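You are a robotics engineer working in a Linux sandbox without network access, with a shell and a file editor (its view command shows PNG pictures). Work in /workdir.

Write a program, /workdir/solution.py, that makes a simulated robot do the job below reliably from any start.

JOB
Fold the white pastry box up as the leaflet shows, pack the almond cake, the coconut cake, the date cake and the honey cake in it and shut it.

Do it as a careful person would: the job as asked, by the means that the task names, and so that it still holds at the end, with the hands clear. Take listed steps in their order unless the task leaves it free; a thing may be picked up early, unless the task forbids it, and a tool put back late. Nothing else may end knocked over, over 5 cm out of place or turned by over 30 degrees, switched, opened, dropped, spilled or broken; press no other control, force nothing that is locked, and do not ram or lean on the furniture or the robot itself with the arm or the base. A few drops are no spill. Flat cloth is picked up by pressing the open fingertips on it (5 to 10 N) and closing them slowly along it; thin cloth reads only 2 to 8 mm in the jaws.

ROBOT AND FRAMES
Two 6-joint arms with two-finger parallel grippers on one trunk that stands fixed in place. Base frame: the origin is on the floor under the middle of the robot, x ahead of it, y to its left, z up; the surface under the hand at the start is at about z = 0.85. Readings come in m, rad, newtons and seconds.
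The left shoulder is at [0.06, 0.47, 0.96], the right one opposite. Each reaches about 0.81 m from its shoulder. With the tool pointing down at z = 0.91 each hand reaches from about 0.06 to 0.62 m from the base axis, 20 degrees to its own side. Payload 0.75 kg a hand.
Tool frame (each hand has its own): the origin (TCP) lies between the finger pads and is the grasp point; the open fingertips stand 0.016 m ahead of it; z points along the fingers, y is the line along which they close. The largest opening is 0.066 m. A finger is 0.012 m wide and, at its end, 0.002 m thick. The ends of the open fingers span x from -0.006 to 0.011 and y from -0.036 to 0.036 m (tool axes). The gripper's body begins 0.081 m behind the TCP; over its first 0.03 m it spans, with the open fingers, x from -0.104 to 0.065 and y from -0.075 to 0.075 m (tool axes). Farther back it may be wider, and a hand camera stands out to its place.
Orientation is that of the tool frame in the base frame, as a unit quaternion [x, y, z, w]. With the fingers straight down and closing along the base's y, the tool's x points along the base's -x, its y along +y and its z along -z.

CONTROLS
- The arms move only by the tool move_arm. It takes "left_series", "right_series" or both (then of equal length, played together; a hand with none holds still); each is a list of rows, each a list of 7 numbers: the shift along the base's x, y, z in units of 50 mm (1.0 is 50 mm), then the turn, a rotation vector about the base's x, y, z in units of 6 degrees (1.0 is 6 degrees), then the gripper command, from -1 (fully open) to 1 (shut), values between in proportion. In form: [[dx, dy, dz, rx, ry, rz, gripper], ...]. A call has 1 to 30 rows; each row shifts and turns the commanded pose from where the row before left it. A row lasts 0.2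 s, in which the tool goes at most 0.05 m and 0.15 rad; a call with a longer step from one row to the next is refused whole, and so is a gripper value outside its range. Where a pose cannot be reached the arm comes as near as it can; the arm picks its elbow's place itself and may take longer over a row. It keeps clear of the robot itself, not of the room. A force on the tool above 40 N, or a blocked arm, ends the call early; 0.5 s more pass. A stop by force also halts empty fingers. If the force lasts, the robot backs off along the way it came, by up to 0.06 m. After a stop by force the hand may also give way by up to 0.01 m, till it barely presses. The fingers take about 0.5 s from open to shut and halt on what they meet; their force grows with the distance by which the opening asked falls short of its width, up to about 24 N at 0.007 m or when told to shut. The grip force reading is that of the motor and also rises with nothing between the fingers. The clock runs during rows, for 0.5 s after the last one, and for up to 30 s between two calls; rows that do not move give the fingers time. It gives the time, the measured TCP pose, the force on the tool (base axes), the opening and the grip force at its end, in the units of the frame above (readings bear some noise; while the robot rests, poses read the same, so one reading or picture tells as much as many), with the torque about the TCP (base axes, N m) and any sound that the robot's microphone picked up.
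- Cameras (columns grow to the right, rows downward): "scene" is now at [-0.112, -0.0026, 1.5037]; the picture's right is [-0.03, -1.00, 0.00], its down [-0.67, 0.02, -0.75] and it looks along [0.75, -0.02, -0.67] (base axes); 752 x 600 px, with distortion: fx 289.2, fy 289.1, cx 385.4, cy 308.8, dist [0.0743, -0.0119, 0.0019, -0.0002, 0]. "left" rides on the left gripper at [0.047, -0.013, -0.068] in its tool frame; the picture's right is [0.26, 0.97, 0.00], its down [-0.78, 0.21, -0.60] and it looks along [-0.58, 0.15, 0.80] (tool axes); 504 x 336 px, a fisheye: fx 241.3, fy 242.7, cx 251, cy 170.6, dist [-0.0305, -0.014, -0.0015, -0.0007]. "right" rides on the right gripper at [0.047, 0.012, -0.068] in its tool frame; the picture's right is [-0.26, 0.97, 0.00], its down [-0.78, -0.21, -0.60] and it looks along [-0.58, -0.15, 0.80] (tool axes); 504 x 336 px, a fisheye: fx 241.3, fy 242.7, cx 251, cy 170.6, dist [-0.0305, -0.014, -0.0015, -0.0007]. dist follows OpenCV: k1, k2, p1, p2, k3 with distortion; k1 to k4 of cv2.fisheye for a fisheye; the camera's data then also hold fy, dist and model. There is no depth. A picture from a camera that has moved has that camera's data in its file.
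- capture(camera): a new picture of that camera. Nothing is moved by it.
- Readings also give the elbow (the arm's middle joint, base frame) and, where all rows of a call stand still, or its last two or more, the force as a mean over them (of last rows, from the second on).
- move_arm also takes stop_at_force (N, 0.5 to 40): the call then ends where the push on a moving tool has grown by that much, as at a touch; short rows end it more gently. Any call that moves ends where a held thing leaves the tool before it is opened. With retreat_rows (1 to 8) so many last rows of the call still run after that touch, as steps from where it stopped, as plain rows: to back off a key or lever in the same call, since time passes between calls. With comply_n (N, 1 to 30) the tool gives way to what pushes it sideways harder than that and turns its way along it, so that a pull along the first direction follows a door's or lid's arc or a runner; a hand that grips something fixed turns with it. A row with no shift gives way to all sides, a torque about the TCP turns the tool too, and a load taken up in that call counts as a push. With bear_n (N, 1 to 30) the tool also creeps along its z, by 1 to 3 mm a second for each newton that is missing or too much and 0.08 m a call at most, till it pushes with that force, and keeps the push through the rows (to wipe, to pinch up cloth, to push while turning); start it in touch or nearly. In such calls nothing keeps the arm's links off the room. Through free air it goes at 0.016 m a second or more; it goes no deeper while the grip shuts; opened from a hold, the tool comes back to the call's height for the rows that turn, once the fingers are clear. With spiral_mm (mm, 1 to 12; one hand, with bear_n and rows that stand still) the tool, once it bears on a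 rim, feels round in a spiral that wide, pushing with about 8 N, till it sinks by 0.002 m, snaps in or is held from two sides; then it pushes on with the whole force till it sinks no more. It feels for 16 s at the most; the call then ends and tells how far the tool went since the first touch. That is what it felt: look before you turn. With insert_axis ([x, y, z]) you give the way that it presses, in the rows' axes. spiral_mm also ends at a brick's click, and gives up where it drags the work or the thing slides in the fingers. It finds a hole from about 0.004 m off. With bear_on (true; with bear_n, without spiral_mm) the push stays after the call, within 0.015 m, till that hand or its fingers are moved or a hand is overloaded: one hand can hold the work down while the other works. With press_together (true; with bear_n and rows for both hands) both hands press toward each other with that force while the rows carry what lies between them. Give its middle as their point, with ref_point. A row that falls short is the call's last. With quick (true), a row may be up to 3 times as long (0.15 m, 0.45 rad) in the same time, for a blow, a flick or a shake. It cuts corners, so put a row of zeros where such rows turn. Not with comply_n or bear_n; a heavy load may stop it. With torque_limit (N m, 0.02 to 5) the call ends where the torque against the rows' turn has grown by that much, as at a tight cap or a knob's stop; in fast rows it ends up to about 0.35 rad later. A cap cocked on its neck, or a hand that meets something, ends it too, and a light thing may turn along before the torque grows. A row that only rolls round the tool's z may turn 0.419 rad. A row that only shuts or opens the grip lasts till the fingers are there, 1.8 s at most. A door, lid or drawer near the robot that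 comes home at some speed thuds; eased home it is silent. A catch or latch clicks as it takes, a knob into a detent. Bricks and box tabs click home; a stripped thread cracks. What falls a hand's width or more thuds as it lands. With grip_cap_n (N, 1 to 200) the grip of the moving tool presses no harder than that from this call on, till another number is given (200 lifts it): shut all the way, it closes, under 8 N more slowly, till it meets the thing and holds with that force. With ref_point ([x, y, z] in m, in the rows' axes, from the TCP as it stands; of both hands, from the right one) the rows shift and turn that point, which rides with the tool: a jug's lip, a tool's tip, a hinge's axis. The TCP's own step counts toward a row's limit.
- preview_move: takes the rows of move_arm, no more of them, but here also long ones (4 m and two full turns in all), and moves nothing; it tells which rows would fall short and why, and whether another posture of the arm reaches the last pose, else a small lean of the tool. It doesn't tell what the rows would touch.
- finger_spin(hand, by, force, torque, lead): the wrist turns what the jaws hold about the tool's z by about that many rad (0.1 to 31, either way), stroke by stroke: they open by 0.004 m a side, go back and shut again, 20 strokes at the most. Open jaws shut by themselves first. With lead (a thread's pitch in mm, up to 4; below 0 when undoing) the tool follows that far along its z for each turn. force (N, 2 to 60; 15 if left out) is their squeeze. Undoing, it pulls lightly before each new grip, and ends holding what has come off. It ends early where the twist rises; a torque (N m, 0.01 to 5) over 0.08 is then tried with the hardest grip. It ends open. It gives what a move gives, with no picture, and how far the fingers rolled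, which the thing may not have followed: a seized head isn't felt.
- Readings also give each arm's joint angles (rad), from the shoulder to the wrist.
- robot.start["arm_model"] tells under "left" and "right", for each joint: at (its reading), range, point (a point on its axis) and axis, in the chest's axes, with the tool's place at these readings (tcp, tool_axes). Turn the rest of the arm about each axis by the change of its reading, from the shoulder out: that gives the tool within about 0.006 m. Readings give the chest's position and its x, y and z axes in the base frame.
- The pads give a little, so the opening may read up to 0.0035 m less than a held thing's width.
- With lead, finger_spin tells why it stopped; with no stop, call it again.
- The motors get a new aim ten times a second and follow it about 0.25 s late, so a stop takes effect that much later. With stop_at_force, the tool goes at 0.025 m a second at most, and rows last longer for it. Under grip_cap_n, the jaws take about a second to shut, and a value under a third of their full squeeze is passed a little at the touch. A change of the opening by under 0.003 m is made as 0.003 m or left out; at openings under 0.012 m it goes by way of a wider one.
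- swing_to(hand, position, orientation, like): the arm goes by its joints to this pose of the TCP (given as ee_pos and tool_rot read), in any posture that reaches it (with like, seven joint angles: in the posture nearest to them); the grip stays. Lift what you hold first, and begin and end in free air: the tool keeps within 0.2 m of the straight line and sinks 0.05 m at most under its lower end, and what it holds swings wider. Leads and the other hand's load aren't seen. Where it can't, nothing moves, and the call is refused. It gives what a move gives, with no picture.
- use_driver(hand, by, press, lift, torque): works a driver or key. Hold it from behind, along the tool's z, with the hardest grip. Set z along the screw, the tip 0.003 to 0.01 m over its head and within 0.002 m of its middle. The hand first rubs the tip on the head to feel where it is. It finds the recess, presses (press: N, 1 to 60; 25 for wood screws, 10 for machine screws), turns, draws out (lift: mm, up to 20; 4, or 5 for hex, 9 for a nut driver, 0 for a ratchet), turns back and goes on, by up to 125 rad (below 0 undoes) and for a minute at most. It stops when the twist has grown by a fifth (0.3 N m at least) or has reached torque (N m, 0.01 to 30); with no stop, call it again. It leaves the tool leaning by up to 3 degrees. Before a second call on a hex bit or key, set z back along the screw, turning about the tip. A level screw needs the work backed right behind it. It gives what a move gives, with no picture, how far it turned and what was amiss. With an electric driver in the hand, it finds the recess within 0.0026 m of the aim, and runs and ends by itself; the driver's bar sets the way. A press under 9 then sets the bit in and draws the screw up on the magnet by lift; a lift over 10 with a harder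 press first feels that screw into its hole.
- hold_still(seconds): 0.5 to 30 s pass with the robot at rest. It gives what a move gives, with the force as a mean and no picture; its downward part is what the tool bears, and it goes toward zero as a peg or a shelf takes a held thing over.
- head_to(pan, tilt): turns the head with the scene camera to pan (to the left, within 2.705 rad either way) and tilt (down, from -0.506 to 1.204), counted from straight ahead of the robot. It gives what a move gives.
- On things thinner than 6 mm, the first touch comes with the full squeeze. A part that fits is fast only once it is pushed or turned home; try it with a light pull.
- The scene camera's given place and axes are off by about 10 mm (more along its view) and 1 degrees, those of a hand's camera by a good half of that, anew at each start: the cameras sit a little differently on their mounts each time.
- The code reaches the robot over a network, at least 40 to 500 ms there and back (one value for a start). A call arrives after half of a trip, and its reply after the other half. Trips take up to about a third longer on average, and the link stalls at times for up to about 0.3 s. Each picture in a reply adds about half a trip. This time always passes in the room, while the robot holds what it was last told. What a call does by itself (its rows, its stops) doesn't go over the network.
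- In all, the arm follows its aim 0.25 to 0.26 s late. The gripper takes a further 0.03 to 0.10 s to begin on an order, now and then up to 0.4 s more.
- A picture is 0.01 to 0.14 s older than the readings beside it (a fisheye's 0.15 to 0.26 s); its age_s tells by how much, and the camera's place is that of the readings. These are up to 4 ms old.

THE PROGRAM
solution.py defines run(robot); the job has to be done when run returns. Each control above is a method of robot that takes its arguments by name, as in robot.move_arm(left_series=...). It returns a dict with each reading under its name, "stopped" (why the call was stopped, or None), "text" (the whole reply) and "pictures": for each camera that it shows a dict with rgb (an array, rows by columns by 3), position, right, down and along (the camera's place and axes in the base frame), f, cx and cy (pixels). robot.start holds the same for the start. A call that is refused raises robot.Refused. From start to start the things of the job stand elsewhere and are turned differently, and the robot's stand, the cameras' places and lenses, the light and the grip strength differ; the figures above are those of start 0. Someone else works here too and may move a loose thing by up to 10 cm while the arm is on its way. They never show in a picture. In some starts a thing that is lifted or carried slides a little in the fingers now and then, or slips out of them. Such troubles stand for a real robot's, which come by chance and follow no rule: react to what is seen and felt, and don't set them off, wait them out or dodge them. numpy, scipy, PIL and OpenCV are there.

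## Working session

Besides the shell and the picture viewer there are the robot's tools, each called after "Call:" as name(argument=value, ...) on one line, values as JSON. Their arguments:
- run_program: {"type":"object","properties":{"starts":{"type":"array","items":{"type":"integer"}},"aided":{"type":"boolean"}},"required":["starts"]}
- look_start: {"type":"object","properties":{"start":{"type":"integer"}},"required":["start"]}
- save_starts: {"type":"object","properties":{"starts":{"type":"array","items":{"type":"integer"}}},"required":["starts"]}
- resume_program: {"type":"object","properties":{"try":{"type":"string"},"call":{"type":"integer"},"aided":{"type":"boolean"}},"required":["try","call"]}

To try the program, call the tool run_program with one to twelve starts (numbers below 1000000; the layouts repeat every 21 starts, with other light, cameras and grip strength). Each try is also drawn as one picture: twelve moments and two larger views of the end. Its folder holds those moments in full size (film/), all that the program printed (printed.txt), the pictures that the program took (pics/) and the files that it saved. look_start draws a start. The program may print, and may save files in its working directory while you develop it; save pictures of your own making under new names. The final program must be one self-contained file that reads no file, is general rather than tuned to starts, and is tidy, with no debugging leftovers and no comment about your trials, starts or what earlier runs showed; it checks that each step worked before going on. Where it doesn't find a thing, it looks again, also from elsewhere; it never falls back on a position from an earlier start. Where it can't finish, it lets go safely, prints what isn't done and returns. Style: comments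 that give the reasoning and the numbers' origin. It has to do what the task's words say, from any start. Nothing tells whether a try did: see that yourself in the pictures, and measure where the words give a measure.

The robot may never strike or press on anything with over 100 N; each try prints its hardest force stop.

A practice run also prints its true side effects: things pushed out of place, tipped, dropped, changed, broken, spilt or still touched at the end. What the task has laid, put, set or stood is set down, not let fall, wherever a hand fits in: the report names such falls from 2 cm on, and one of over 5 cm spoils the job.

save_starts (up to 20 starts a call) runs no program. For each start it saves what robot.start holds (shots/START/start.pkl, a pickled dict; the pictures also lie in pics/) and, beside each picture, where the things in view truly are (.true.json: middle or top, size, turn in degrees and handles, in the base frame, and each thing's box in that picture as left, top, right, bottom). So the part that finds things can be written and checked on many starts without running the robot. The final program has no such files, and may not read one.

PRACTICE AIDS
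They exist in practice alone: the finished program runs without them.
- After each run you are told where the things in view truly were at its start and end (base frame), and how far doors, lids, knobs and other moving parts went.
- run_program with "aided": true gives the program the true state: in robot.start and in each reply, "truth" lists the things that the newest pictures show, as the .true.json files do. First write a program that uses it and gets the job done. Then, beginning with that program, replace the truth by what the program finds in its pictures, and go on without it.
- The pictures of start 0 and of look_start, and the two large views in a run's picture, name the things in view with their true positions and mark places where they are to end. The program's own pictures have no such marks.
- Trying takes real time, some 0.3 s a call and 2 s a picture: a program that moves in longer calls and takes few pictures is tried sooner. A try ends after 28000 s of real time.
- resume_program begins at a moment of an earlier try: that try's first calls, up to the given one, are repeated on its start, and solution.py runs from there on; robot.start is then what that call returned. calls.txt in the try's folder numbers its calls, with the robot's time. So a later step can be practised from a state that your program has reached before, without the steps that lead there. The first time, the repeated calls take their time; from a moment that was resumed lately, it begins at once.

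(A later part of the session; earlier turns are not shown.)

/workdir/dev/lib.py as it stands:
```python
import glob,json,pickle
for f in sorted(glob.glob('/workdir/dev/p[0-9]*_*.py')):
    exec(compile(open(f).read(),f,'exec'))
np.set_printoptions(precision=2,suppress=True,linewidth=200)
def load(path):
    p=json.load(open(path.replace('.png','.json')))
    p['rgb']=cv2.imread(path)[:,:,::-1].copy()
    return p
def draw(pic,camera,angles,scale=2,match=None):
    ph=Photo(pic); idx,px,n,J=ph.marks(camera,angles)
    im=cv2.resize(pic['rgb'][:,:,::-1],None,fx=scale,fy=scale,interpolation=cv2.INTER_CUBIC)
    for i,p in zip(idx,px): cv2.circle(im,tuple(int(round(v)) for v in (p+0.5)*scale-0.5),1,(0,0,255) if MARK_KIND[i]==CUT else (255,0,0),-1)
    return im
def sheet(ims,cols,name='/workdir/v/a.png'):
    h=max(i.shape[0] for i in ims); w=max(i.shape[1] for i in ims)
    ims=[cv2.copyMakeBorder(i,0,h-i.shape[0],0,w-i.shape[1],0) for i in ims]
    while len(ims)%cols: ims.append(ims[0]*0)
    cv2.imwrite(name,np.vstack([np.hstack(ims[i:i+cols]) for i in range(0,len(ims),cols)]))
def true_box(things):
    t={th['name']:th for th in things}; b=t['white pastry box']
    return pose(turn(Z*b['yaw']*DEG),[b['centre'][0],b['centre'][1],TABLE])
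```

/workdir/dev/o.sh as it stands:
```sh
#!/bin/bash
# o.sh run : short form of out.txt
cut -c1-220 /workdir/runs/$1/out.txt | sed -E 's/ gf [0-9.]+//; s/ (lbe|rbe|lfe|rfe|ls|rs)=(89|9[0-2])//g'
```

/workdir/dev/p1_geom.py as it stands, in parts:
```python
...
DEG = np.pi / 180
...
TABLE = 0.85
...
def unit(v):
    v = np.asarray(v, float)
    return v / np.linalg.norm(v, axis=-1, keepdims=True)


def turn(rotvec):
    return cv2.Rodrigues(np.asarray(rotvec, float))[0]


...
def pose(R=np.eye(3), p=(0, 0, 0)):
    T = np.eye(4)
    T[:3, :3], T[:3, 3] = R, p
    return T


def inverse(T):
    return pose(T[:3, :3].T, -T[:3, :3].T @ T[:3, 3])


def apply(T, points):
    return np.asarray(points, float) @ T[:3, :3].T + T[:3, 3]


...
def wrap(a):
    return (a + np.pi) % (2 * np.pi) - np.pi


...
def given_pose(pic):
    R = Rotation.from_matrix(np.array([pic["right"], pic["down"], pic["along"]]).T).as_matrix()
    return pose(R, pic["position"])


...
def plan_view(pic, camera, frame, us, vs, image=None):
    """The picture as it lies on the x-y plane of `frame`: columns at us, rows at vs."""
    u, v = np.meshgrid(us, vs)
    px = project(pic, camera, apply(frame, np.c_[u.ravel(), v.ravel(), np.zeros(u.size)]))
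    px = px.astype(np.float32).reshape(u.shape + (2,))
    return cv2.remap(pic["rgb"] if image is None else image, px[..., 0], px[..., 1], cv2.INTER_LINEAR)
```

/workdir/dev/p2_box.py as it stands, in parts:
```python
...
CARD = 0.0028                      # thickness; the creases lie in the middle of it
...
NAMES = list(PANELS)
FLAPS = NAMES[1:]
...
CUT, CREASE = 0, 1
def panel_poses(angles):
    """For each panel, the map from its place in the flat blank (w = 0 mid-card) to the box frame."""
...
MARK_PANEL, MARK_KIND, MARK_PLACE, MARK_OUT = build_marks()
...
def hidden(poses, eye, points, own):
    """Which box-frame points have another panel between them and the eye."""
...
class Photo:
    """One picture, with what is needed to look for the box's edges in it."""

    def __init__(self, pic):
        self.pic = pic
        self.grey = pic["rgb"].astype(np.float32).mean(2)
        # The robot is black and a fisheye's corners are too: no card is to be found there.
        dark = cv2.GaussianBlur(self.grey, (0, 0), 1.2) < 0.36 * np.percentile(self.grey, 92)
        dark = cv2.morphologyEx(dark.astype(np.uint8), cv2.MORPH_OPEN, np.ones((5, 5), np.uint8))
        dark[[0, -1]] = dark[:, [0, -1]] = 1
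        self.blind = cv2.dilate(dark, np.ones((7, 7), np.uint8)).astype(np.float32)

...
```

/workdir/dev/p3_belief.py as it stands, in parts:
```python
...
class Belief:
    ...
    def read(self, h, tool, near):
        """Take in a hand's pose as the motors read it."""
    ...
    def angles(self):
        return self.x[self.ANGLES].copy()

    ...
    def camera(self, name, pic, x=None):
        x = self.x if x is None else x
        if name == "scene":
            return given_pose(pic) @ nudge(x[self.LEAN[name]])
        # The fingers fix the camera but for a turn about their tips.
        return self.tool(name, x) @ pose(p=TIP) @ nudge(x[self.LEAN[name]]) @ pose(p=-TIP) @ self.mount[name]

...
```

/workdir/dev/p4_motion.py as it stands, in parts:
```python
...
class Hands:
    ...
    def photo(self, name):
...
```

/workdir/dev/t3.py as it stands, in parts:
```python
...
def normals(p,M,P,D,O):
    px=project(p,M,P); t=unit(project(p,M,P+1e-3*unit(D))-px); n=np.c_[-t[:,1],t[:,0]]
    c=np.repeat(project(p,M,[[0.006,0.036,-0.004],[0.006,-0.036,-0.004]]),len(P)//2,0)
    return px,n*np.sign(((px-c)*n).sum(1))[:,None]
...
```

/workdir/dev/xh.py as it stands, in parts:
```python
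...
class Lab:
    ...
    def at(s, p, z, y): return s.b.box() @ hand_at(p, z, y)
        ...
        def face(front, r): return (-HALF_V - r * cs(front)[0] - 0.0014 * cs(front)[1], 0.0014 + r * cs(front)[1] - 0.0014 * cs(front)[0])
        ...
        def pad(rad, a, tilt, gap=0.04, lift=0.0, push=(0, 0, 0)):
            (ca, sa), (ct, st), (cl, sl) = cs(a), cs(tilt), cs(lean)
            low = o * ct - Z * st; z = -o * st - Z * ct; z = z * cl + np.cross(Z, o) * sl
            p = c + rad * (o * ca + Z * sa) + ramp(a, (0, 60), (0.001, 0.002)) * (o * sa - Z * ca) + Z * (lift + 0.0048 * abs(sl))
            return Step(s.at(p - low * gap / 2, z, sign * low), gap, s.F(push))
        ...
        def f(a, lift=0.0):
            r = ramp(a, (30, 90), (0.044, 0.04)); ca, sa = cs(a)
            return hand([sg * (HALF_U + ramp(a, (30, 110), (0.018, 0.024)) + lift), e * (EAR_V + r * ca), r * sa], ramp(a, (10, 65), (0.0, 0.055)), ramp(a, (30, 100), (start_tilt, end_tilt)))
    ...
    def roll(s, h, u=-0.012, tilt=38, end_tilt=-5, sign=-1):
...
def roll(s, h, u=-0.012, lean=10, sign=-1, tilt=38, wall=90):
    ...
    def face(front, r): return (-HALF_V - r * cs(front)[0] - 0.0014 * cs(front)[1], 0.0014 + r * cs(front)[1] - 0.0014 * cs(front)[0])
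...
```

View /workdir/v/a.png

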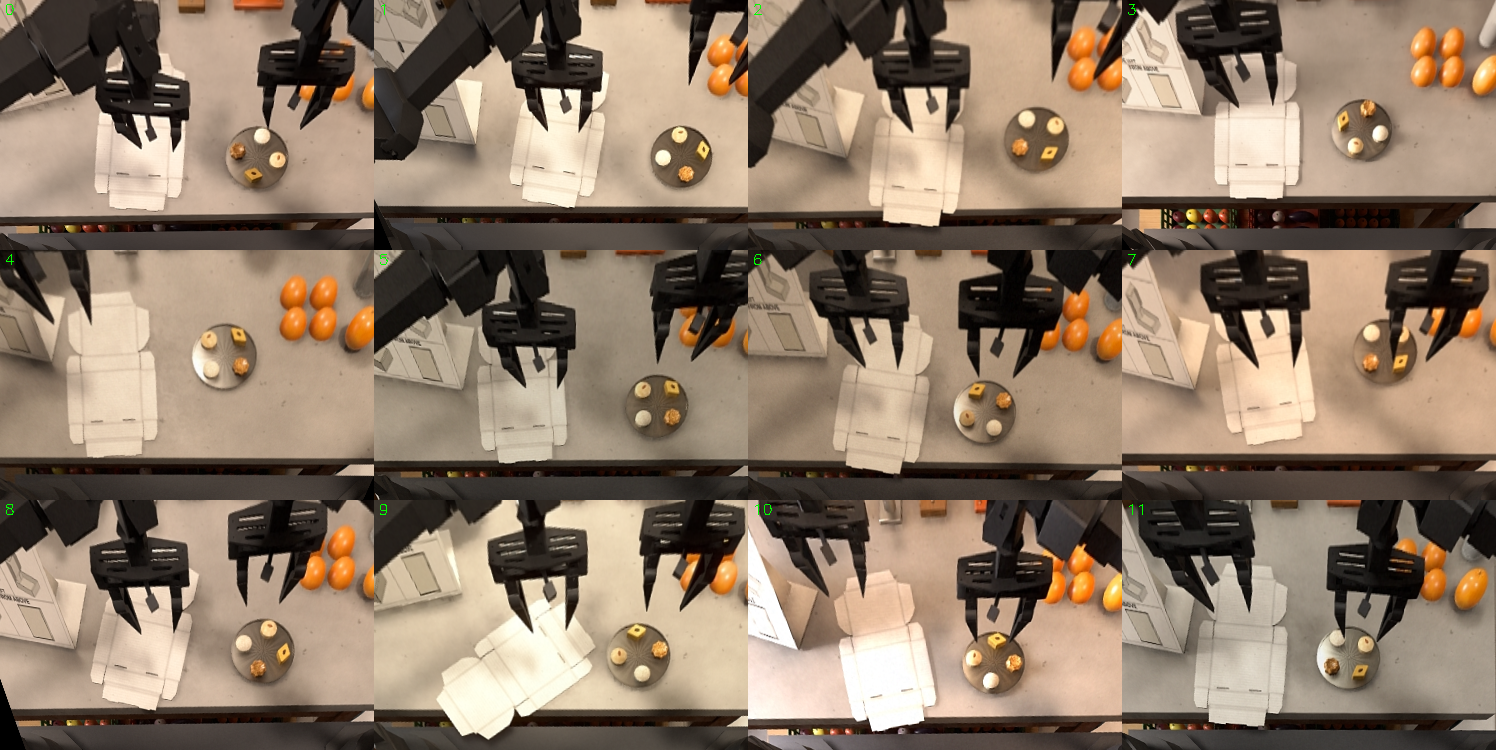

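View /workdir/v/b.png

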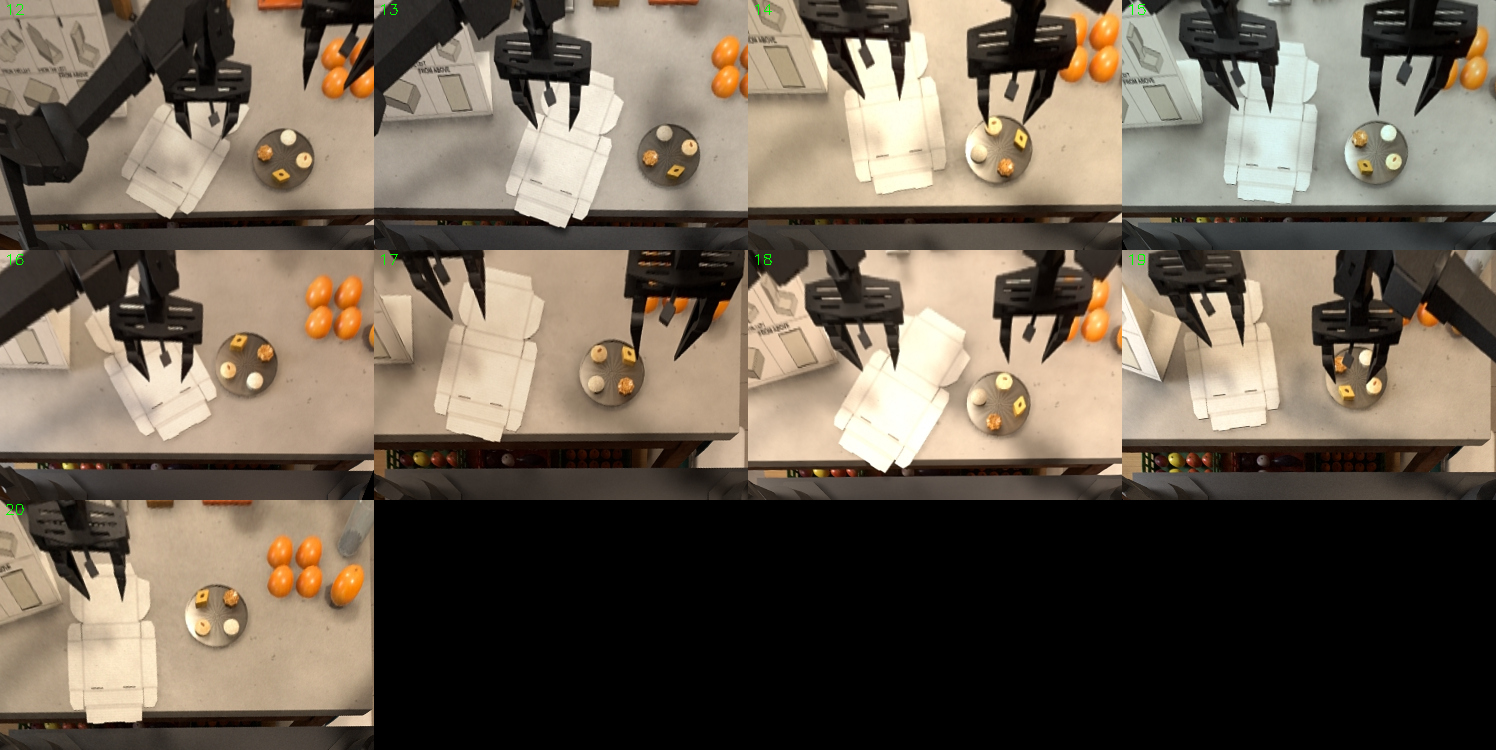

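```bash
cd /workdir; cat > dev/p5_find.py <<'E'


# ---------------------------------------------------------------- finding things anywhere on the table

SALVER_R, SALVER_H = 0.093, 0.006


def on_plane(eye, points, height):
    """Where the rays from the eye through the points meet a level plane."""
    return eye + (points - eye) * ((height - eye[2]) / (points[:, 2] - eye[2]))[:, None]


class Plan:
    """The edges in a picture, laid onto a level plane, so that shapes can be slid over them."""

    def __init__(self, photo, camera, height, middle=(0.45, 0.03), half=(0.42, 0.62), cell=0.004):
        self.cell = cell
        self.xs, self.ys = (np.arange(m - h, m + h, cell) for m, h in zip(middle, half))
        light = np.log(cv2.GaussianBlur(photo.grey, (0, 0), 0.8) + 20)
        light, clear = (plan_view(photo.pic, camera, pose(p=height * Z), self.xs, self.ys, image)
                        for image in (light, 1 - photo.blind))
        self.light = cv2.GaussianBlur(light, (0, 0), 1.0)
        slope = np.dstack(np.gradient(self.light)[::-1])
        # Faint edges count nearly as much as strong ones: white card lies on a pale table.
        self.edges = slope / (np.linalg.norm(slope, axis=2, keepdims=True) + 0.02) * (clear > 0.9)[..., None]

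    def slide(self, points, inward):
        """The best place for an outline (around its own origin) that is lighter toward `inward`."""
        cells = np.rint(points / self.cell).astype(int)
        n = np.abs(cells).max()
        shape = np.zeros((2 * n + 1, 2 * n + 1, 2), np.float32)
        np.add.at(shape, (cells[:, 1] + n, cells[:, 0] + n), inward / len(points))
        score = cv2.matchTemplate(np.pad(self.edges.astype(np.float32), ((n, n), (n, n), (0, 0))), shape, cv2.TM_CCORR)
        j, i = np.unravel_index(score.argmax(), score.shape)
        return score[j, i], self.xs[i], self.ys[j]


def find_box(photo, camera, angles, near, yaws):
    """Score, x, y and yaw of the box with these flap angles. `near` only sets the perspective."""
    plan, eye, found = Plan(photo, camera, TABLE + CARD), camera[:3, 3], []
    poses = panel_poses(angles)
    cut = MARK_KIND == CUT
    T = np.array([poses[name] for name in NAMES])[MARK_PANEL[cut]]
    points = np.einsum("nij,nj->ni", T[:, :3, :3], MARK_PLACE[cut]) + T[:, :3, 3]
    inner = points - 0.002 * np.einsum("nij,nj->ni", T[:, :3, :3], MARK_OUT[cut])
    for yaw in yaws:
        B = pose(turn(yaw * Z), (*near, TABLE))
        seen = ~hidden(poses, apply(inverse(B), eye), points, MARK_PANEL[cut])
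        a, b = (on_plane(eye, apply(B, p[seen]), TABLE + CARD)[:, :2] for p in (points, inner))
        found.append((*plan.slide(a - near, unit(b - a)), yaw))
    return max(found)


def find_salver(photo, camera):
    """Score and place of the round salver, which is darker than the table."""
    around = np.linspace(0, 2 * np.pi, 120, endpoint=False)
    outward = np.c_[np.cos(around), np.sin(around)]
    score, x, y = Plan(Photo(photo.pic, 0.2), camera, TABLE + SALVER_H).slide(SALVER_R * outward, outward)
    return score, np.array([x, y])


def find_table_edge(photo, camera):
    """Score, x at y = 0 and slope of the table's near edge, where its top turns to its darker face."""
    plan = Plan(Photo(photo.pic, 0.0), camera, TABLE, (0.25, 0.1), (0.12, 0.35), 0.002)
    rise = np.clip(np.gradient(plan.light, axis=1), 0, 0.1)
    rows, found = np.arange(len(plan.ys))[:, None], []
    for slope in np.arange(-0.14, 0.14, 0.005):
        columns = np.arange(len(plan.xs)) + (slope * plan.ys / plan.cell)[:, None]
        score = map_coordinates(rise, np.broadcast_arrays(rows, columns), order=1).mean(0)
        found.append((score.max(), slope, score))
    _, slope, score = max(found, key=lambda f: f[0])
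    top = np.flatnonzero((score > 0.6 * score.max()) & (score >= np.roll(score, 1)) & (score >= np.roll(score, -1)))[-1]
    return 10 * score[top], plan.xs[top], slope
E
python3 - <<'E'
import re
s=open('/workdir/dev/p2_box.py').read()
s=s.replace("def __init__(self, pic):\n        self.pic = pic","def __init__(self, pic, black=0.36):\n        self.pic = pic").replace("< 0.36 * np.percentile","< black * np.percentile")
open('/workdir/dev/p2_box.py','w').write(s)
E
cat > /tmp/a.py <<'E'
exec(open('/workdir/dev/lib.py').read())
import time
for n in range(21):
    s=pickle.load(open(f'/workdir/shots/{n}/start.pkl','rb')); p=s['pictures']['scene']; ph=Photo(p); C=given_pose(p)
    t={th['name']:th for th in json.load(open(f'/workdir/shots/{n}/pics/000_scene.true.json'))['things']}
    t0=time.time(); sc,x,y,yaw=find_box(ph,C,np.zeros(len(FLAPS)),np.array([0.4,0.15]),np.arange(-180,180,3)*DEG); t1=time.time()
    b=t['white pastry box']; ss,sp=find_salver(ph,C); sv=[v for k,v in t.items() if 'salver' in k or 'tray' in k or 'plate' in k][0]
    e=find_table_edge(ph,C)
    lf=[v for k,v in t.items() if 'leaf' in k]
    d=np.array([x,y])-b['centre'][:2]
    print(n,f"box {sc:.2f} d {d*1000} {wrap(yaw-b['yaw']*DEG)/DEG:.1f} {t1-t0:.1f}s | salver {ss:.2f} {(sp-sv['centre'][:2]-d)*1000} | edge {e[0]:.2f} {e[1]-d[0]:.3f} {e[2]:.3f}",[(l.get('centre'),l['yaw']) for l in lf])
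print(list(t), lf)
E
python3 /tmp/a.py
```

```text
0 box 0.39 d [-16.  13.] 1.0 2.2s | salver 0.53 [  9. -16.] | edge 1.00 0.224 -0.015 []
1 box 0.37 d [12.  1.] 0.0 2.6s | salver 0.87 [-1.  8.] | edge 1.00 0.220 -0.005 []Traceback (most recent call last):
  File "/tmp/a.py", line 7, in <module>
    b=t['white pastry box']; ss,sp=find_salver(ph,C); sv=[v for k,v in t.items() if 'salver' in k or 'tray' in k or 'plate' in k][0]
                                                         ~~~~~~~~~~~~~~~~~~~~~~~~~~~~~~~~~~~~~~~~~~~~~~~~~~~~~~~~~~~~~~~~~~~~~~~~^^^
IndexError: list index out of range
```

```bash
cd /workdir; cat > /tmp/a.py <<'E'
exec(open('/workdir/dev/lib.py').read())
import time
for n in range(21):
    s=pickle.load(open(f'/workdir/shots/{n}/start.pkl','rb')); p=s['pictures']['scene']; ph=Photo(p); C=given_pose(p)
    t={th['name']:th for f in glob.glob(f'/workdir/shots/{n}/pics/*.true.json') for th in json.load(open(f))['things']}
    t0=time.time(); sc,x,y,yaw=find_box(ph,C,np.zeros(len(FLAPS)),np.array([0.4,0.15]),np.arange(-180,180,4)*DEG); t1=time.time()
    b=t['white pastry box']; ss,sp=find_salver(ph,C); sv=np.mean([v['centre'][:2] for k,v in t.items() if 'cake' in k and 'box' not in k and 'goal' not in k],0)
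    e=find_table_edge(ph,C)
    d=np.array([x,y])-b['centre'][:2]
    print(n,f"box {sc:.2f} d {d*1000} {wrap(yaw-b['yaw']*DEG)/DEG:.1f} {t1-t0:.1f}s | salver {ss:.2f} {(sp-sv-d)*1000} | edge {e[0]:.2f} {e[1]-d[0]:.3f} {e[2]:.3f}")
print([k for k in t if 'box' not in k])
E
python3 /tmp/a.py
```

```text
0 box 0.36 d [-16.   9.] -2.0 1.7s | salver 0.53 [  9. -12.] | edge 1.00 0.224 -0.015
1 box 0.37 d [12.  1.] -1.0 1.9s | salver 0.87 [-1.4  7.6] | edge 1.00 0.220 -0.005
2 box 0.36 d [ 7. 11.] 0.0 1.9s | salver 0.65 [10.75 -8.75] | edge 0.72 0.213 -0.015
3 box 0.31 d [-10. -20.] -1.0 1.7s | salver 0.64 [-7.75 10.75] | edge 0.99 0.270 -0.005
4 box 0.55 d [ 14. -12.] -1.0 1.9s | salver 0.46 [ 118.25 -252.25] | edge 1.00 0.214 0.000
5 box 0.30 d [ 2. -6.] -2.0 1.9s | salver 0.69 [-1.4  4. ] | edge 0.99 0.216 -0.005
6 box 0.42 d [-2.  4.] -2.0 1.7s | salver 0.40 [-15.8 -14.8] | edge 0.76 0.216 0.010
7 box 0.37 d [24. 15.] 2.0 1.8s | salver 0.44 [ 3.  -6.4] | edge 1.00 0.216 -0.005
8 box 0.39 d [15. 19.] 0.0 1.9s | salver 0.40 [ 10.4 -15. ] | edge 0.98 0.215 -0.020
9 box 0.43 d [10. -1.] 1.0 1.8s | salver 0.49 [  2. -14.] | edge 0.66 0.210 -0.005
10 box 0.43 d [-23. -15.] -1.0 1.8s | salver 0.51 [2.8 4.6] | edge 0.75 0.221 -0.010
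11 box 0.43 d [-3.  8.] -2.0 1.8s | salver 0.40 [ -8.4 -27.6] | edge 0.76 0.215 0.000
12 box 0.29 d [ -9. -16.] 1.0 1.9s | salver 0.74 [6. 9.] | edge 0.96 0.223 -0.020
13 box 0.37 d [3. 0.] 1.0 2.0s | salver 0.76 [ 2.25 -2.  ] | edge 0.71 0.217 0.010
14 box 0.28 d [23.  9.] 2.0 1.7s | salver 0.45 [  3.8 -30. ] | edge 1.00 0.211 -0.015
15 box 0.52 d [ 19. -12.] 0.0 1.8s | salver 0.50 [ 7.8 -9.8] | edge 1.00 0.217 -0.005
16 box 0.40 d [24. -2.] 1.0 1.9s | salver 0.51 [0.5  4.25] | edge 1.00 0.218 0.000
17 box 0.41 d [39.  0.] -1.0 1.9s | salver 0.42 [-38.   -15.25] | edge 0.89 0.259 0.000
18 box 0.42 d [9. 4.] 2.0 1.9s | salver 0.43 [-11.4 -24.2] | edge 0.84 0.211 -0.010
19 box 0.42 d [16.  8.] 3.0 1.9s | salver 0.38 [-6.2  5.8] | edge 1.00 0.268 -0.005
20 box 0.47 d [-2.  5.] 0.0 2.0s | salver 0.40 [ -4. -17.] | edge 0.60 0.218 -0.035
['almond cake', 'coconut cake', 'date cake', 'honey cake']
```

```bash
cd /workdir; cat > /tmp/a.py <<'E'
exec(open('/workdir/dev/lib.py').read())
ims=[]
for n in (0,4,6,11,13,14,17,18,19,20):
    s=pickle.load(open(f'/workdir/shots/{n}/start.pkl','rb'))
    t={th['name']:th for f in glob.glob(f'/workdir/shots/{n}/pics/*.true.json') for th in json.load(open(f))['things']}
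    sv=np.mean([v['centre'][:2] for k,v in t.items() if 'cake' in k and 'box' not in k and 'goal' not in k],0)
    for c in ('scene','right'):
        p=s['pictures'][c]
        F=pose(np.array([[0,1,0],[1,0,0],[0,0,-1.]]),(*sv,TABLE+0.006))
        im=plan_view(p,given_pose(p),F,np.arange(0.14,-0.14,-0.001),np.arange(0.14,-0.14,-0.001))[:,:,::-1].copy()
        cv2.putText(im,str(n),(4,14),0,0.5,(0,255,0),1); ims.append(im)
sheet(ims[::2][:5]+ims[1::2][:5]+ims[::2][5:]+ims[1::2][5:],5)
E
python3 /tmp/a.py
```

```text
(no output)
```

View /workdir/v/a.png

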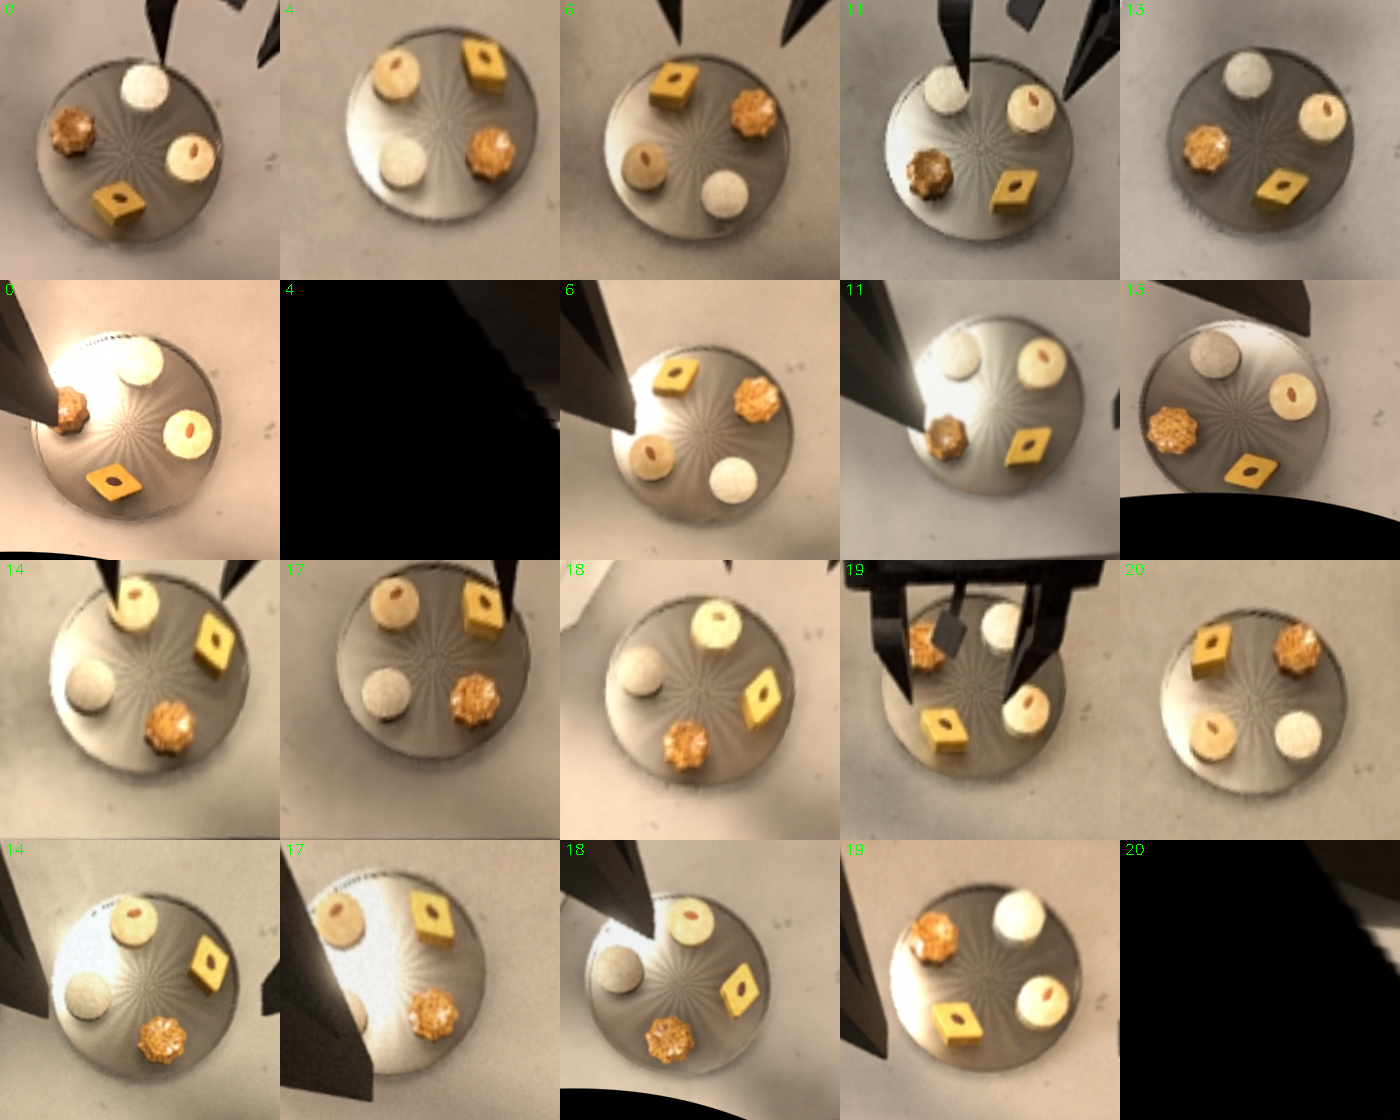

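```bash
cd /workdir; cat > dev/p5_find.py <<'E'


# ---------------------------------------------------------------- finding things anywhere on the table

SALVER_R, SALVER_H = 0.093, 0.006


def on_plane(eye, points, height):
    """Where the rays from the eye through the points meet a level plane."""
    return (eye + (points - eye) * ((height - eye[2]) / (points[:, 2] - eye[2]))[:, None])[:, :2]


def circle(radius, n):
    around = np.linspace(0, 2 * np.pi, n, endpoint=False)
    outward = np.c_[np.cos(around), np.sin(around)]
    return radius * outward, outward


class Plan:
    """The edges in a picture, laid onto a level plane, so that outlines can be slid over them.

    An edge's direction is kept as a doubled angle: the salver shines, so it and the white
    things may be lighter or darker than what lies next to them."""

    def __init__(self, photo, camera, height, middle=(0.45, 0.03), half=(0.42, 0.62), cell=0.004):
        self.cell = cell
        self.xs, self.ys = (np.arange(m - h, m + h, cell) for m, h in zip(middle, half))
        self.rgb, clear = (plan_view(photo.pic, camera, pose(p=height * Z), self.xs, self.ys, image)
                           for image in (cv2.GaussianBlur(photo.pic["rgb"], (0, 0), 0.7), 1 - photo.blind))
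        self.light = cv2.GaussianBlur(np.log(self.rgb.astype(np.float32) + 20), (0, 0), 0.8)
        dy, dx = np.gradient(self.light, axis=(0, 1))
        doubled = np.dstack([(dx * dx - dy * dy).mean(2), 2 * (dx * dy).mean(2)])
        # Faint edges count nearly as much as strong ones: white card lies on a pale table.
        self.clear = clear > 0.9
        self.edges = doubled / (np.linalg.norm(doubled, axis=2, keepdims=True) + 0.025**2) * self.clear[..., None]

    def slide(self, points, normals):
        """For each place, how well an outline around it lies on edges (1 at best)."""
        cells = np.rint(points / self.cell).astype(int)
        low, high = np.minimum(cells.min(0), 0), np.maximum(cells.max(0), 0)
        shape = np.zeros((*(high - low + 1)[::-1], 2), np.float32)
        nx, ny = normals.T
        np.add.at(shape, tuple((cells - low).T[::-1]), np.c_[nx * nx - ny * ny, 2 * nx * ny] / len(points))
        padded = np.pad(self.edges, ((-low[1], high[1]), (-low[0], high[0]), (0, 0)))
        return cv2.GaussianBlur(cv2.matchTemplate(padded, shape, cv2.TM_CCORR), (0, 0), 0.7)

    def best(self, score):
        j, i = np.unravel_index(score.argmax(), score.shape)
        return score[j, i], self.xs[i], self.ys[j]


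def find_box(photo, camera, angles, near, yaws):
    """Score, x, y and yaw of the box with these flap angles. `near` only sets the perspective."""
    plan, eye, found = Plan(photo, camera, TABLE + CARD), camera[:3, 3], []
    poses, cut = panel_poses(angles), MARK_KIND == CUT
    T = np.array([poses[name] for name in NAMES])[MARK_PANEL[cut]]
    points = np.einsum("nij,nj->ni", T[:, :3, :3], MARK_PLACE[cut]) + T[:, :3, 3]
    further = points + 0.002 * np.einsum("nij,nj->ni", T[:, :3, :3], np.cross(Z, MARK_OUT[cut]))
    for yaw in yaws:
        B = pose(turn(yaw * Z), (*near, TABLE))
        seen = ~hidden(poses, apply(inverse(B), eye), points, MARK_PANEL[cut])
        a, b = (on_plane(eye, apply(B, p[seen]), TABLE + CARD) for p in (points, further))
        found.append((*plan.best(plan.slide(a - near, unit(b - a)[:, ::-1] * (1, -1))), yaw))
    return max(found)


def find_salver(photo, camera):
    plan = Plan(Photo(photo.pic, 0.25), camera, TABLE + SALVER_H, cell=0.003)
    score, x, y = plan.best(plan.slide(*circle(SALVER_R, 150)))
    return score, np.array([x, y])


def find_table_edge(photo, camera):
    """Score, x at y = 0 and slope of the table's near edge, where its top turns to its darker face."""
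    plan = Plan(photo, camera, TABLE, (0.25, 0.1), (0.12, 0.35), 0.002)
    rise = np.clip(10 * np.gradient(plan.light.mean(2), axis=1), 0, 1)
    rows, found = np.arange(len(plan.ys))[:, None], []
    for slope in np.arange(-0.14, 0.14, 0.005):
        columns = np.arange(len(plan.xs)) + (slope * plan.ys / plan.cell)[:, None]
        score = map_coordinates(rise, np.broadcast_arrays(rows, columns), order=1).mean(0)
        found.append((score.max(), slope, score))
    most, slope, score = max(found, key=lambda f: f[0])
    top = np.flatnonzero((score > 0.6 * most) & (score >= np.roll(score, 1)) & (score >= np.roll(score, -1)))[-1]
    return score[top], plan.xs[top], slope
E
cat > /tmp/a.py <<'E'
exec(open('/workdir/dev/lib.py').read())
import time
for n in range(21):
    s=pickle.load(open(f'/workdir/shots/{n}/start.pkl','rb')); p=s['pictures']['scene']; ph=Photo(p); C=given_pose(p)
    t={th['name']:th for f in glob.glob(f'/workdir/shots/{n}/pics/*.true.json') for th in json.load(open(f))['things']}
    t0=time.time(); sc,x,y,yaw=find_box(ph,C,np.zeros(len(FLAPS)),np.array([0.4,0.15]),np.arange(-180,180,4)*DEG); t1=time.time()
    s2=find_box(ph,C,np.zeros(len(FLAPS)),np.array([0.4,0.15]),yaw+np.arange(20,340,8)*DEG)[0]
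    b=t['white pastry box']; ss,sp=find_salver(ph,C); sv=np.mean([v['centre'][:2] for k,v in t.items() if 'cake' in k and 'box' not in k and 'goal' not in k],0)
    e=find_table_edge(ph,C)
    d=np.array([x,y])-b['centre'][:2]
    print(n,f"box {sc:.2f} ({s2:.2f}) d {d*1000} {wrap(yaw-b['yaw']*DEG)/DEG:.1f} {t1-t0:.1f}s | salver {ss:.2f} {(sp-sv-d)*1000} | edge {e[0]:.2f} {e[1]-d[0]:.3f} {e[2]:.3f}")
E
python3 /tmp/a.py
```

```text
0 box 0.34 (0.22) d [-12.  13.] 2.0 1.7s | salver 0.75 [-1. -3.] | edge 1.00 0.220 -0.015
1 box 0.40 (0.22) d [16.  1.] -1.0 1.6s | salver 0.91 [-8.4  6.6] | edge 1.00 0.216 -0.005
2 box 0.38 (0.25) d [ 7. 11.] 0.0 1.7s | salver 0.68 [ 2.75 -5.75] | edge 0.71 0.213 -0.015
3 box 0.33 (0.23) d [-18. -24.] 3.0 1.7s | salver 0.75 [ 2.25 10.75] | edge 0.98 0.278 0.000
4 box 0.54 (0.29) d [ 18. -12.] -1.0 1.3s | salver 0.71 [ -5.75 -11.25] | edge 1.00 0.210 0.000
5 box 0.35 (0.25) d [ 6. -6.] -2.0 1.4s | salver 0.71 [-5.4  2. ] | edge 0.98 0.212 -0.005
6 box 0.44 (0.29) d [2. 4.] -2.0 1.6s | salver 0.79 [-6.8 -1.8] | edge 0.76 0.212 0.010
7 box 0.38 (0.23) d [28. 15.] 2.0 1.3s | salver 0.51 [-8.  -5.4] | edge 1.00 0.212 -0.005
8 box 0.39 (0.24) d [15. 19.] 0.0 1.6s | salver 0.71 [ 1.4 -8. ] | edge 0.98 0.215 -0.015
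9 box 0.42 (0.24) d [10. -1.] 1.0 1.5s | salver 0.66 [-12.  -3.] | edge 0.65 0.210 -0.005
10 box 0.39 (0.24) d [-27. -15.] -1.0 1.6s | salver 0.68 [ 5.8 -1.4] | edge 0.75 0.225 -0.010
11 box 0.43 (0.30) d [1. 8.] -2.0 1.6s | salver 0.71 [-16.4  -8.6] | edge 0.76 0.209 0.005
12 box 0.28 (0.19) d [ -5. -16.] 1.0 1.6s | salver 0.79 [-2. 11.] | edge 0.95 0.219 -0.020
13 box 0.39 (0.25) d [3. 0.] 1.0 1.3s | salver 0.84 [-2.75 -0.  ] | edge 0.71 0.217 0.010
14 box 0.26 (0.19) d [19. 13.] 2.0 1.4s | salver 0.53 [ -0.2 -29. ] | edge 1.00 0.215 -0.015
15 box 0.51 (0.29) d [19. -8.] 0.0 1.4s | salver 0.74 [-0.2 -3.8] | edge 1.00 0.217 -0.005
16 box 0.39 (0.20) d [28. -2.] 1.0 1.5s | salver 0.68 [-1.5  -1.75] | edge 1.00 0.214 0.000
17 box 0.42 (0.27) d [39.  0.] -1.0 1.6s | salver 0.63 [ -5.   -13.25] | edge 0.89 0.259 0.000
18 box 0.41 (0.25) d [9. 4.] 2.0 1.6s | salver 0.68 [-7.4 -5.2] | edge 0.83 0.213 -0.010
19 box 0.42 (0.26) d [20.  4.] -1.0 1.7s | salver 0.52 [-9.2  0.8] | edge 1.00 0.264 -0.005
20 box 0.47 (0.31) d [-2.  5.] 0.0 1.8s | salver 0.80 [ 3. -0.] | edge 0.77 0.220 -0.010
```

```bash
cd /workdir; ls runs | grep -E "^0(19|20)"| tr '\n' ' '; for r in runs/020_start*; do echo "== $r"; dev/o.sh $(basename $r) | grep -E "peak|squeezed|hold" | cut -c1-150 | head -9; done; python3 - <<'E'
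import pickle
log=pickle.load(open('/workdir/runs/030_start63/log.pkl','rb'))
for n,a,k,r in log:
    if r.get('stopped'): print(n,repr(r['stopped']),'|',r['text'][:330])
print([k for k in log[1][3]])
E
```

```text
019_start0 020_start0 020_start105 020_start126 020_start147 020_start21 020_start42 020_start63 020_start84 == runs/020_start0
[9 t=16] hold 38 tip 20.9,-1.8,1.8 off 0.9,-1.8,-2.2 F -8,5,17 op 0.0 box 406,115,-93  
[11 t=22] left side peak tip -51.1,-1.4,39.5 off 3.0,-1.4,3.9 F -4,-5,3 op 27.6 box 406,114,-93 ls=128 
[18 t=33] hold 37 tip -27.3,-1.5,2.1 off -1.3,-1.5,-1.4 F 0,2,17 op 0.0 box 403,111,-93 lbe=-37 lfe=-37 ls=86 
[20 t=40] right side peak tip 49.6,-2.0,43.1 off -4.5,-2.0,7.5 F 8,-4,3 op 27.0 box 404,111,-92 lbe=-37 lfe=-37 ls=86 rs=128 
[25 t=49] squeezed tip 86.6,-51.9,25.2 off 0.5,-8.8,-0.2 F 13,-9,-0 op 6.8 box 404,111,-92 lbe=-37 lfe=-37 ls=86 rbe=-34 rfe=172 rs=85 
[27 t=56] squeezed tip 92.4,50.4,16.6 off 4.0,7.3,-8.8 F -11,10,0 op 2.1 box 403,111,-92 lbe=-37 lfe=-37 ls=86 rbe=8 rs=75 
[32 t=67] hold 28 tip 24.3,34.1,1.6 off 0.3,-0.9,-1.9 F -6,4,14 op 0.0 box 398,114,-93 lbe=-37 ls=85 rbe=8 rs=86 
[33 t=71] squeezed tip -88.0,45.3,23.6 off -1.7,2.2,-1.9 F 2,9,0 op 6.5 box 398,114,-93 lbe=172 lfe=-37 ls=82 rbe=8 rs=86 
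[35 t=78] squeezed tip -87.3,-50.0,24.5 off 0.6,-6.9,-1.0 F -6,-11,2 op 6.1 box 398,113,-93 lfe=172 ls=80 rbe=8 rs=86 
== runs/020_start105
[9 t=15] hold 37 tip 21.0,-2.8,0.7 off 1.0,-2.8,-3.3 F -9,6,18 op 0.0 box 405,115,-92  
[11 t=21] left side peak tip -54.3,-0.6,34.3 off -0.2,-0.6,-1.4 F -7,-6,2 op 28.4 box 404,112,-93 ls=126 
[17 t=30] hold 37 tip -27.5,-3.2,2.2 off -1.5,-3.2,-1.3 F -0,-2,18 op 0.0 box 403,110,-93 lbe=-21 lfe=-21 ls=78 
[19 t=36] right side peak tip 50.6,-9.6,32.9 off -3.5,-9.6,-2.8 F 7,-5,1 op 27.9 box 405,112,-91 lbe=-21 lfe=-21 ls=78 rs=5 
[22 t=44] right side peak tip 54.9,-0.8,32.2 off 0.8,-0.8,-3.4 F 11,-6,2 op 29.1 box 405,112,-91 lbe=-21 lfe=-21 ls=78 rs=132 
[26 t=53] squeezed tip 88.6,-51.0,24.1 off 0.5,-7.9,-1.3 F 13,-10,1 op 5.9 box 405,112,-91 lbe=-21 lfe=-21 ls=78 rbe=-31 rfe=172 rs=82 
[28 t=59] squeezed tip 90.7,45.0,21.8 off 2.0,1.9,-3.6 F -7,6,1 op 7.0 box 405,112,-91 lbe=-21 lfe=-21 ls=78 rbe=172 rs=77 
[33 t=69] hold 27 tip 23.3,31.8,1.1 off -0.7,-3.2,-2.4 F -4,3,15 op 0.0 box 401,114,-91 lbe=-21 ls=78 rs=82 
[34 t=74] squeezed tip -90.2,45.9,23.6 off -0.9,2.8,-1.7 F 4,12,0 op 5.9 box 401,113,-91 lbe=172 lfe=-21 ls=78 rs=82 
== runs/020_start126
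[9 t=17] hold 38 tip 22.9,-3.7,0.5 off 2.9,-3.7,-3.5 F 1,-2,17 op 0.0 box 404,115,-93  
[11 t=23] left side peak tip -49.7,-0.6,38.5 off 4.4,-0.6,2.8 F -4,-3,4 op 27.5 box 405,114,-93 ls=130 
[18 t=34] hold 35 tip -25.7,-2.4,3.0 off 0.3,-2.4,-0.5 F 0,2,19 op 0.0 box 403,111,-93 lbe=-37 lfe=-37 ls=87 
[20 t=41] right side peak tip 49.0,-7.4,37.6 off -5.2,-7.4,2.0 F 8,-5,-1 op 27.8 box 403,112,-93 lbe=-37 lfe=-37 ls=87 rs=8 
[23 t=49] right side peak tip 55.8,1.2,34.9 off 1.7,1.2,-0.8 F 11,-6,2 op 29.0 box 404,113,-93 lbe=-37 lfe=-37 ls=87 rs=127 
[27 t=58] squeezed tip 87.7,-49.8,27.3 off 0.2,-6.7,1.9 F 13,-9,3 op 7.2 box 404,113,-93 lbe=-37 lfe=-37 ls=86 rbe=-33 rfe=172 rs=87 
[29 t=65] squeezed tip 92.4,45.6,23.7 off 3.9,2.5,-1.7 F -6,5,2 op 7.2 box 404,112,-93 lbe=-37 lfe=-37 ls=86 rbe=172 rs=78 
[32 t=72] hold 29 tip 26.0,31.4,0.1 off 2.0,-3.6,-3.4 F -5,3,13 op 0.0 box 400,114,-93 lbe=-37 ls=86 rs=77 
[33 t=76] squeezed tip -87.9,46.5,24.4 off -1.9,3.4,-1.1 F 3,11,-0 op 6.1 box 401,113,-93 lbe=172 lfe=-37 ls=81 rs=77 
== runs/020_start147
[9 t=15] hold 38 tip 21.7,-4.3,0.7 off 1.7,-4.3,-3.3 F 2,-2,16 op 0.0 box 407,116,-93  
[11 t=21] left side peak tip -54.8,1.0,36.0 off -0.7,1.0,0.3 F -6,-4,2 op 27.7 box 408,113,-94 ls=126 
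[18 t=31] hold 32 tip -23.6,-2.8,4.2 off 2.4,-2.8,0.7 F 1,0,21 op 0.0 box 407,112,-94 lbe=-35 lfe=-35 ls=83 
[20 t=37] right side peak tip 48.2,-8.0,37.1 off -5.9,-8.0,1.4 F 7,-4,0 op 26.9 box 407,113,-94 lbe=-35 lfe=-35 ls=83 
[23 t=45] right side peak tip 50.0,-8.1,33.6 off -4.1,-8.1,-2.1 F 7,-4,0 op 27.9 box 408,113,-93 lbe=-35 lfe=-35 ls=83 
== runs/020_start21
[9 t=14] hold 38 tip 18.6,-2.3,1.6 off -1.4,-2.3,-2.4 F -11,5,17 op 0.0 box 405,116,-92  
[11 t=21] left side peak tip -54.7,-1.0,33.7 off -0.6,-1.0,-2.0 F -7,-5,2 op 27.8 box 404,111,-93 ls=125 
[18 t=30] hold 32 tip -24.3,-3.0,2.8 off 1.7,-3.0,-0.7 F 0,2,21 op 0.0 box 402,108,-93 lbe=-35 lfe=-35 ls=83 
[20 t=36] right side peak tip 48.9,-5.6,36.1 off -5.2,-5.6,0.5 F 7,-5,-0 op 27.4 box 405,112,-91 lbe=-35 lfe=-35 ls=83 rs=6 
[23 t=44] right side peak tip 57.6,3.0,33.3 off 3.5,3.0,-2.4 F 12,-5,0 op 29.2 box 405,112,-91 lbe=-35 lfe=-35 ls=83 rs=130 
[28 t=53] squeezed tip 87.8,-54.0,20.4 off 1.4,-10.9,-5.0 F 16,-12,-1 op 5.6 box 405,113,-91 lbe=-35 lfe=-35 ls=83 rbe=-36 rfe=172 rs=84 
[30 t=60] squeezed tip 93.3,50.4,23.2 off 5.0,7.3,-2.2 F -7,7,1 op 6.7 box 405,112,-91 lbe=-35 lfe=-35 ls=83 rbe=172 rs=77 
[35 t=69] hold 25 tip 25.1,34.7,2.4 off 1.1,-0.3,-1.1 F -4,3,16 op 0.0 box 401,114,-91 lbe=-35 ls=83 rs=85 
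[36 t=74] squeezed tip -88.5,45.0,21.9 off -1.2,1.9,-3.6 F 3,9,0 op 6.7 box 401,114,-91 lbe=172 lfe=-35 ls=81 rs=85 
== runs/020_start42
[9 t=16] hold 38 tip 21.9,-5.0,0.5 off 1.9,-5.0,-3.5 F -5,3,17 op 0.0 box 405,115,-92  
[11 t=22] left side peak tip -50.9,-1.0,38.3 off 3.2,-1.0,2.6 F -5,-5,4 op 28.2 box 405,114,-93 ls=129 
[19 t=33] hold 33 tip -25.9,-2.5,2.9 off 0.1,-2.5,-0.6 F 1,1,20 op 0.0 box 403,110,-92 lbe=-41 lfe=-41 
[21 t=40] right side peak tip 49.3,-8.8,34.7 off -4.8,-8.8,-1.0 F 7,-4,-0 op 27.1 box 405,112,-91 lbe=-41 lfe=-41 rs=6 
[24 t=48] right side peak tip 56.6,-1.8,32.1 off 2.5,-1.8,-3.5 F 12,-5,0 op 28.2 box 405,113,-91 lbe=-41 lfe=-41 rs=130 
[29 t=58] squeezed tip 89.1,-51.6,21.5 off 3.3,-8.5,-3.9 F 12,-9,1 op 6.0 box 406,114,-91 lbe=-41 lfe=-41 rbe=-38 rfe=172 rs=84 
[31 t=65] squeezed tip 93.6,49.8,22.4 off 5.5,6.7,-3.1 F -8,9,0 op 6.6 box 406,114,-91 lbe=-41 lfe=-41 rbe=172 rs=76 
[36 t=76] hold 26 tip 24.8,32.0,0.5 off 0.8,-3.0,-3.0 F -5,4,15 op 0.0 box 402,115,-91 lbe=-41 rs=87 
[37 t=80] squeezed tip -87.6,45.4,22.5 off -3.0,2.3,-2.9 F 4,10,-0 op 6.3 box 402,114,-91 lbe=172 lfe=-41 ls=80 rs=87 
== runs/020_start63
[9 t=19] hold 38 tip 21.6,-3.9,1.7 off 1.6,-3.9,-2.3 F -7,5,17 op 0.0 box 404,116,-93  
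[11 t=26] left side peak tip -51.2,-0.9,37.4 off 2.9,-0.9,1.7 F -5,-5,2 op 27.3 box 405,114,-94 ls=129 
[19 t=40] hold 34 tip -24.8,-4.0,2.6 off 1.2,-4.0,-0.9 F 0,1,19 op 0.0 box 403,111,-94 lbe=-42 lfe=-42 
[21 t=47] right side peak tip 49.0,1.5,42.5 off -5.1,1.5,6.8 F 5,-0,3 op 26.9 box 405,114,-92 lbe=-42 lfe=-42 rs=127 
[27 t=60] squeezed tip 82.0,-42.9,30.2 off -1.5,0.2,4.9 F 4,-3,1 op 9.3 box 405,114,-92 lbe=-42 lfe=-42 rbe=-41 rfe=172 
[29 t=68] squeezed tip 90.9,52.2,23.3 off 5.6,9.1,-2.2 F -5,7,2 op 6.4 box 405,114,-92 lbe=-42 lfe=-42 rbe=172 rs=78 
[34 t=80] hold 29 tip 23.8,33.7,1.4 off -0.2,-1.3,-2.1 F -5,5,13 op 0.0 box 402,116,-92 lbe=-42 
[35 t=85] squeezed tip -86.0,47.0,24.1 off -2.2,3.9,-1.3 F 2,9,-0 op 6.7 box 402,114,-93 lbe=172 lfe=-42 ls=82 
[37 t=92] squeezed tip -87.9,-48.2,23.7 off -0.5,-5.1,-1.8 F -6,-12,4 op 6.4 box 403,114,-93 lfe=172 ls=80 
== runs/020_start84
[9 t=15] hold 38 tip 20.7,-3.1,1.8 off 0.7,-3.1,-2.2 F -8,5,16 op 0.0 box 404,114,-93  
[11 t=21] left side peak tip -48.1,-0.8,39.6 off 6.0,-0.8,4.0 F -4,-4,4 op 27.1 box 403,111,-94 ls=131 
[17 t=29] hold 35 tip -22.4,-4.8,3.3 off 3.6,-4.8,-0.2 F 0,2,19 op 0.0 box 401,107,-94 lbe=-32 lfe=-32 ls=81 
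[19 t=35] right side peak tip 50.2,1.0,40.7 off -3.9,1.0,5.0 F 8,-3,4 op 27.5 box 403,111,-92 lbe=-32 lfe=-32 ls=81 rs=126 
[24 t=44] squeezed tip 88.2,-52.9,26.1 off 0.3,-9.8,0.7 F 14,-10,2 op 6.0 box 403,111,-92 lbe=-32 lfe=-32 ls=81 rbe=-18 rfe=172 rs=84 
[26 t=51] squeezed tip 93.1,46.4,19.5 off 3.6,3.3,-5.8 F -9,8,0 op 2.0 box 403,111,-92 lbe=-32 lfe=-32 ls=81 rbe=15 rs=76 
[31 t=61] hold 26 tip 23.9,31.1,1.9 off -0.1,-3.9,-1.6 F -5,3,15 op 0.0 box 400,112,-92 lbe=-32 ls=81 rbe=15 rs=82 
[32 t=65] squeezed tip -88.4,45.8,23.5 off -0.2,2.7,-1.9 F 5,11,0 op 6.6 box 400,112,-92 lbe=172 lfe=-33 ls=80 rbe=15 rs=82 
[34 t=72] squeezed tip -87.5,-45.6,24.3 off 0.7,-2.5,-1.1 F -5,-7,1 op 6.9 box 400,112,-92 lfe=172 ls=80 rbe=15 rs=82 
55 'stopped in row 3 (right hand): the force on the tool passed its limit at 40 N (the readings are from after the stop); the commanded pose is now the measured one' | time: 134.6
left_ee_pos: [0.2973, 0.1436, 0.9047]
left_tool_rot: [0.671, 0.685, 0.135, 0.249]
left_ft_force: [0.1, -1.4, -3.4]
left_moment: [-0.25, 0.08, 0.12]
left_opening: 0.0019
left_finger_force: 27.9
left_joint angles: [1.148, 0.089, 0.0, 2.129, -0.735, 0.668, 0.129]
left_elbow: [0.0948, 0.3911, 1.2531]
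right_ee_pos: [0.462
64 'stopped in row 8 (right hand): the held thing left the tool; the commanded pose is now the measured one' | time: 162.1
left_ee_pos: [0.4743, 0.1402, 0.8727]
left_tool_rot: [-0.033, 0.976, -0.205, -0.071]
left_ft_force: [-3.4, 1.1, 2.3]
left_moment: [0.05, -0.06, 0.02]
left_opening: 0.0
left_finger_force: 22.3
left_joint angles: [0.515, 0.637, 0.0, 1.316, 0.475, 1.134, 0.389]
left_elbow: [0.257, 0.3579, 1.1659]
right_ee_pos: [0.3602, 
['stopped', 'text', 'time', 'left_ee_pos', 'left_tool_rot', 'left_ft_force', 'left_moment', 'left_opening', 'left_finger_force', 'left_joint angles', 'left_elbow', 'right_ee_pos', 'right_tool_rot', 'right_ft_force', 'right_moment', 'right_opening', 'right_finger_force', 'right_joint angles', 'right_elbow', "left joints allow a turn about the tool's z of", 'chest position', 'chest axes', 'head pan, tilt', 'truth']
```

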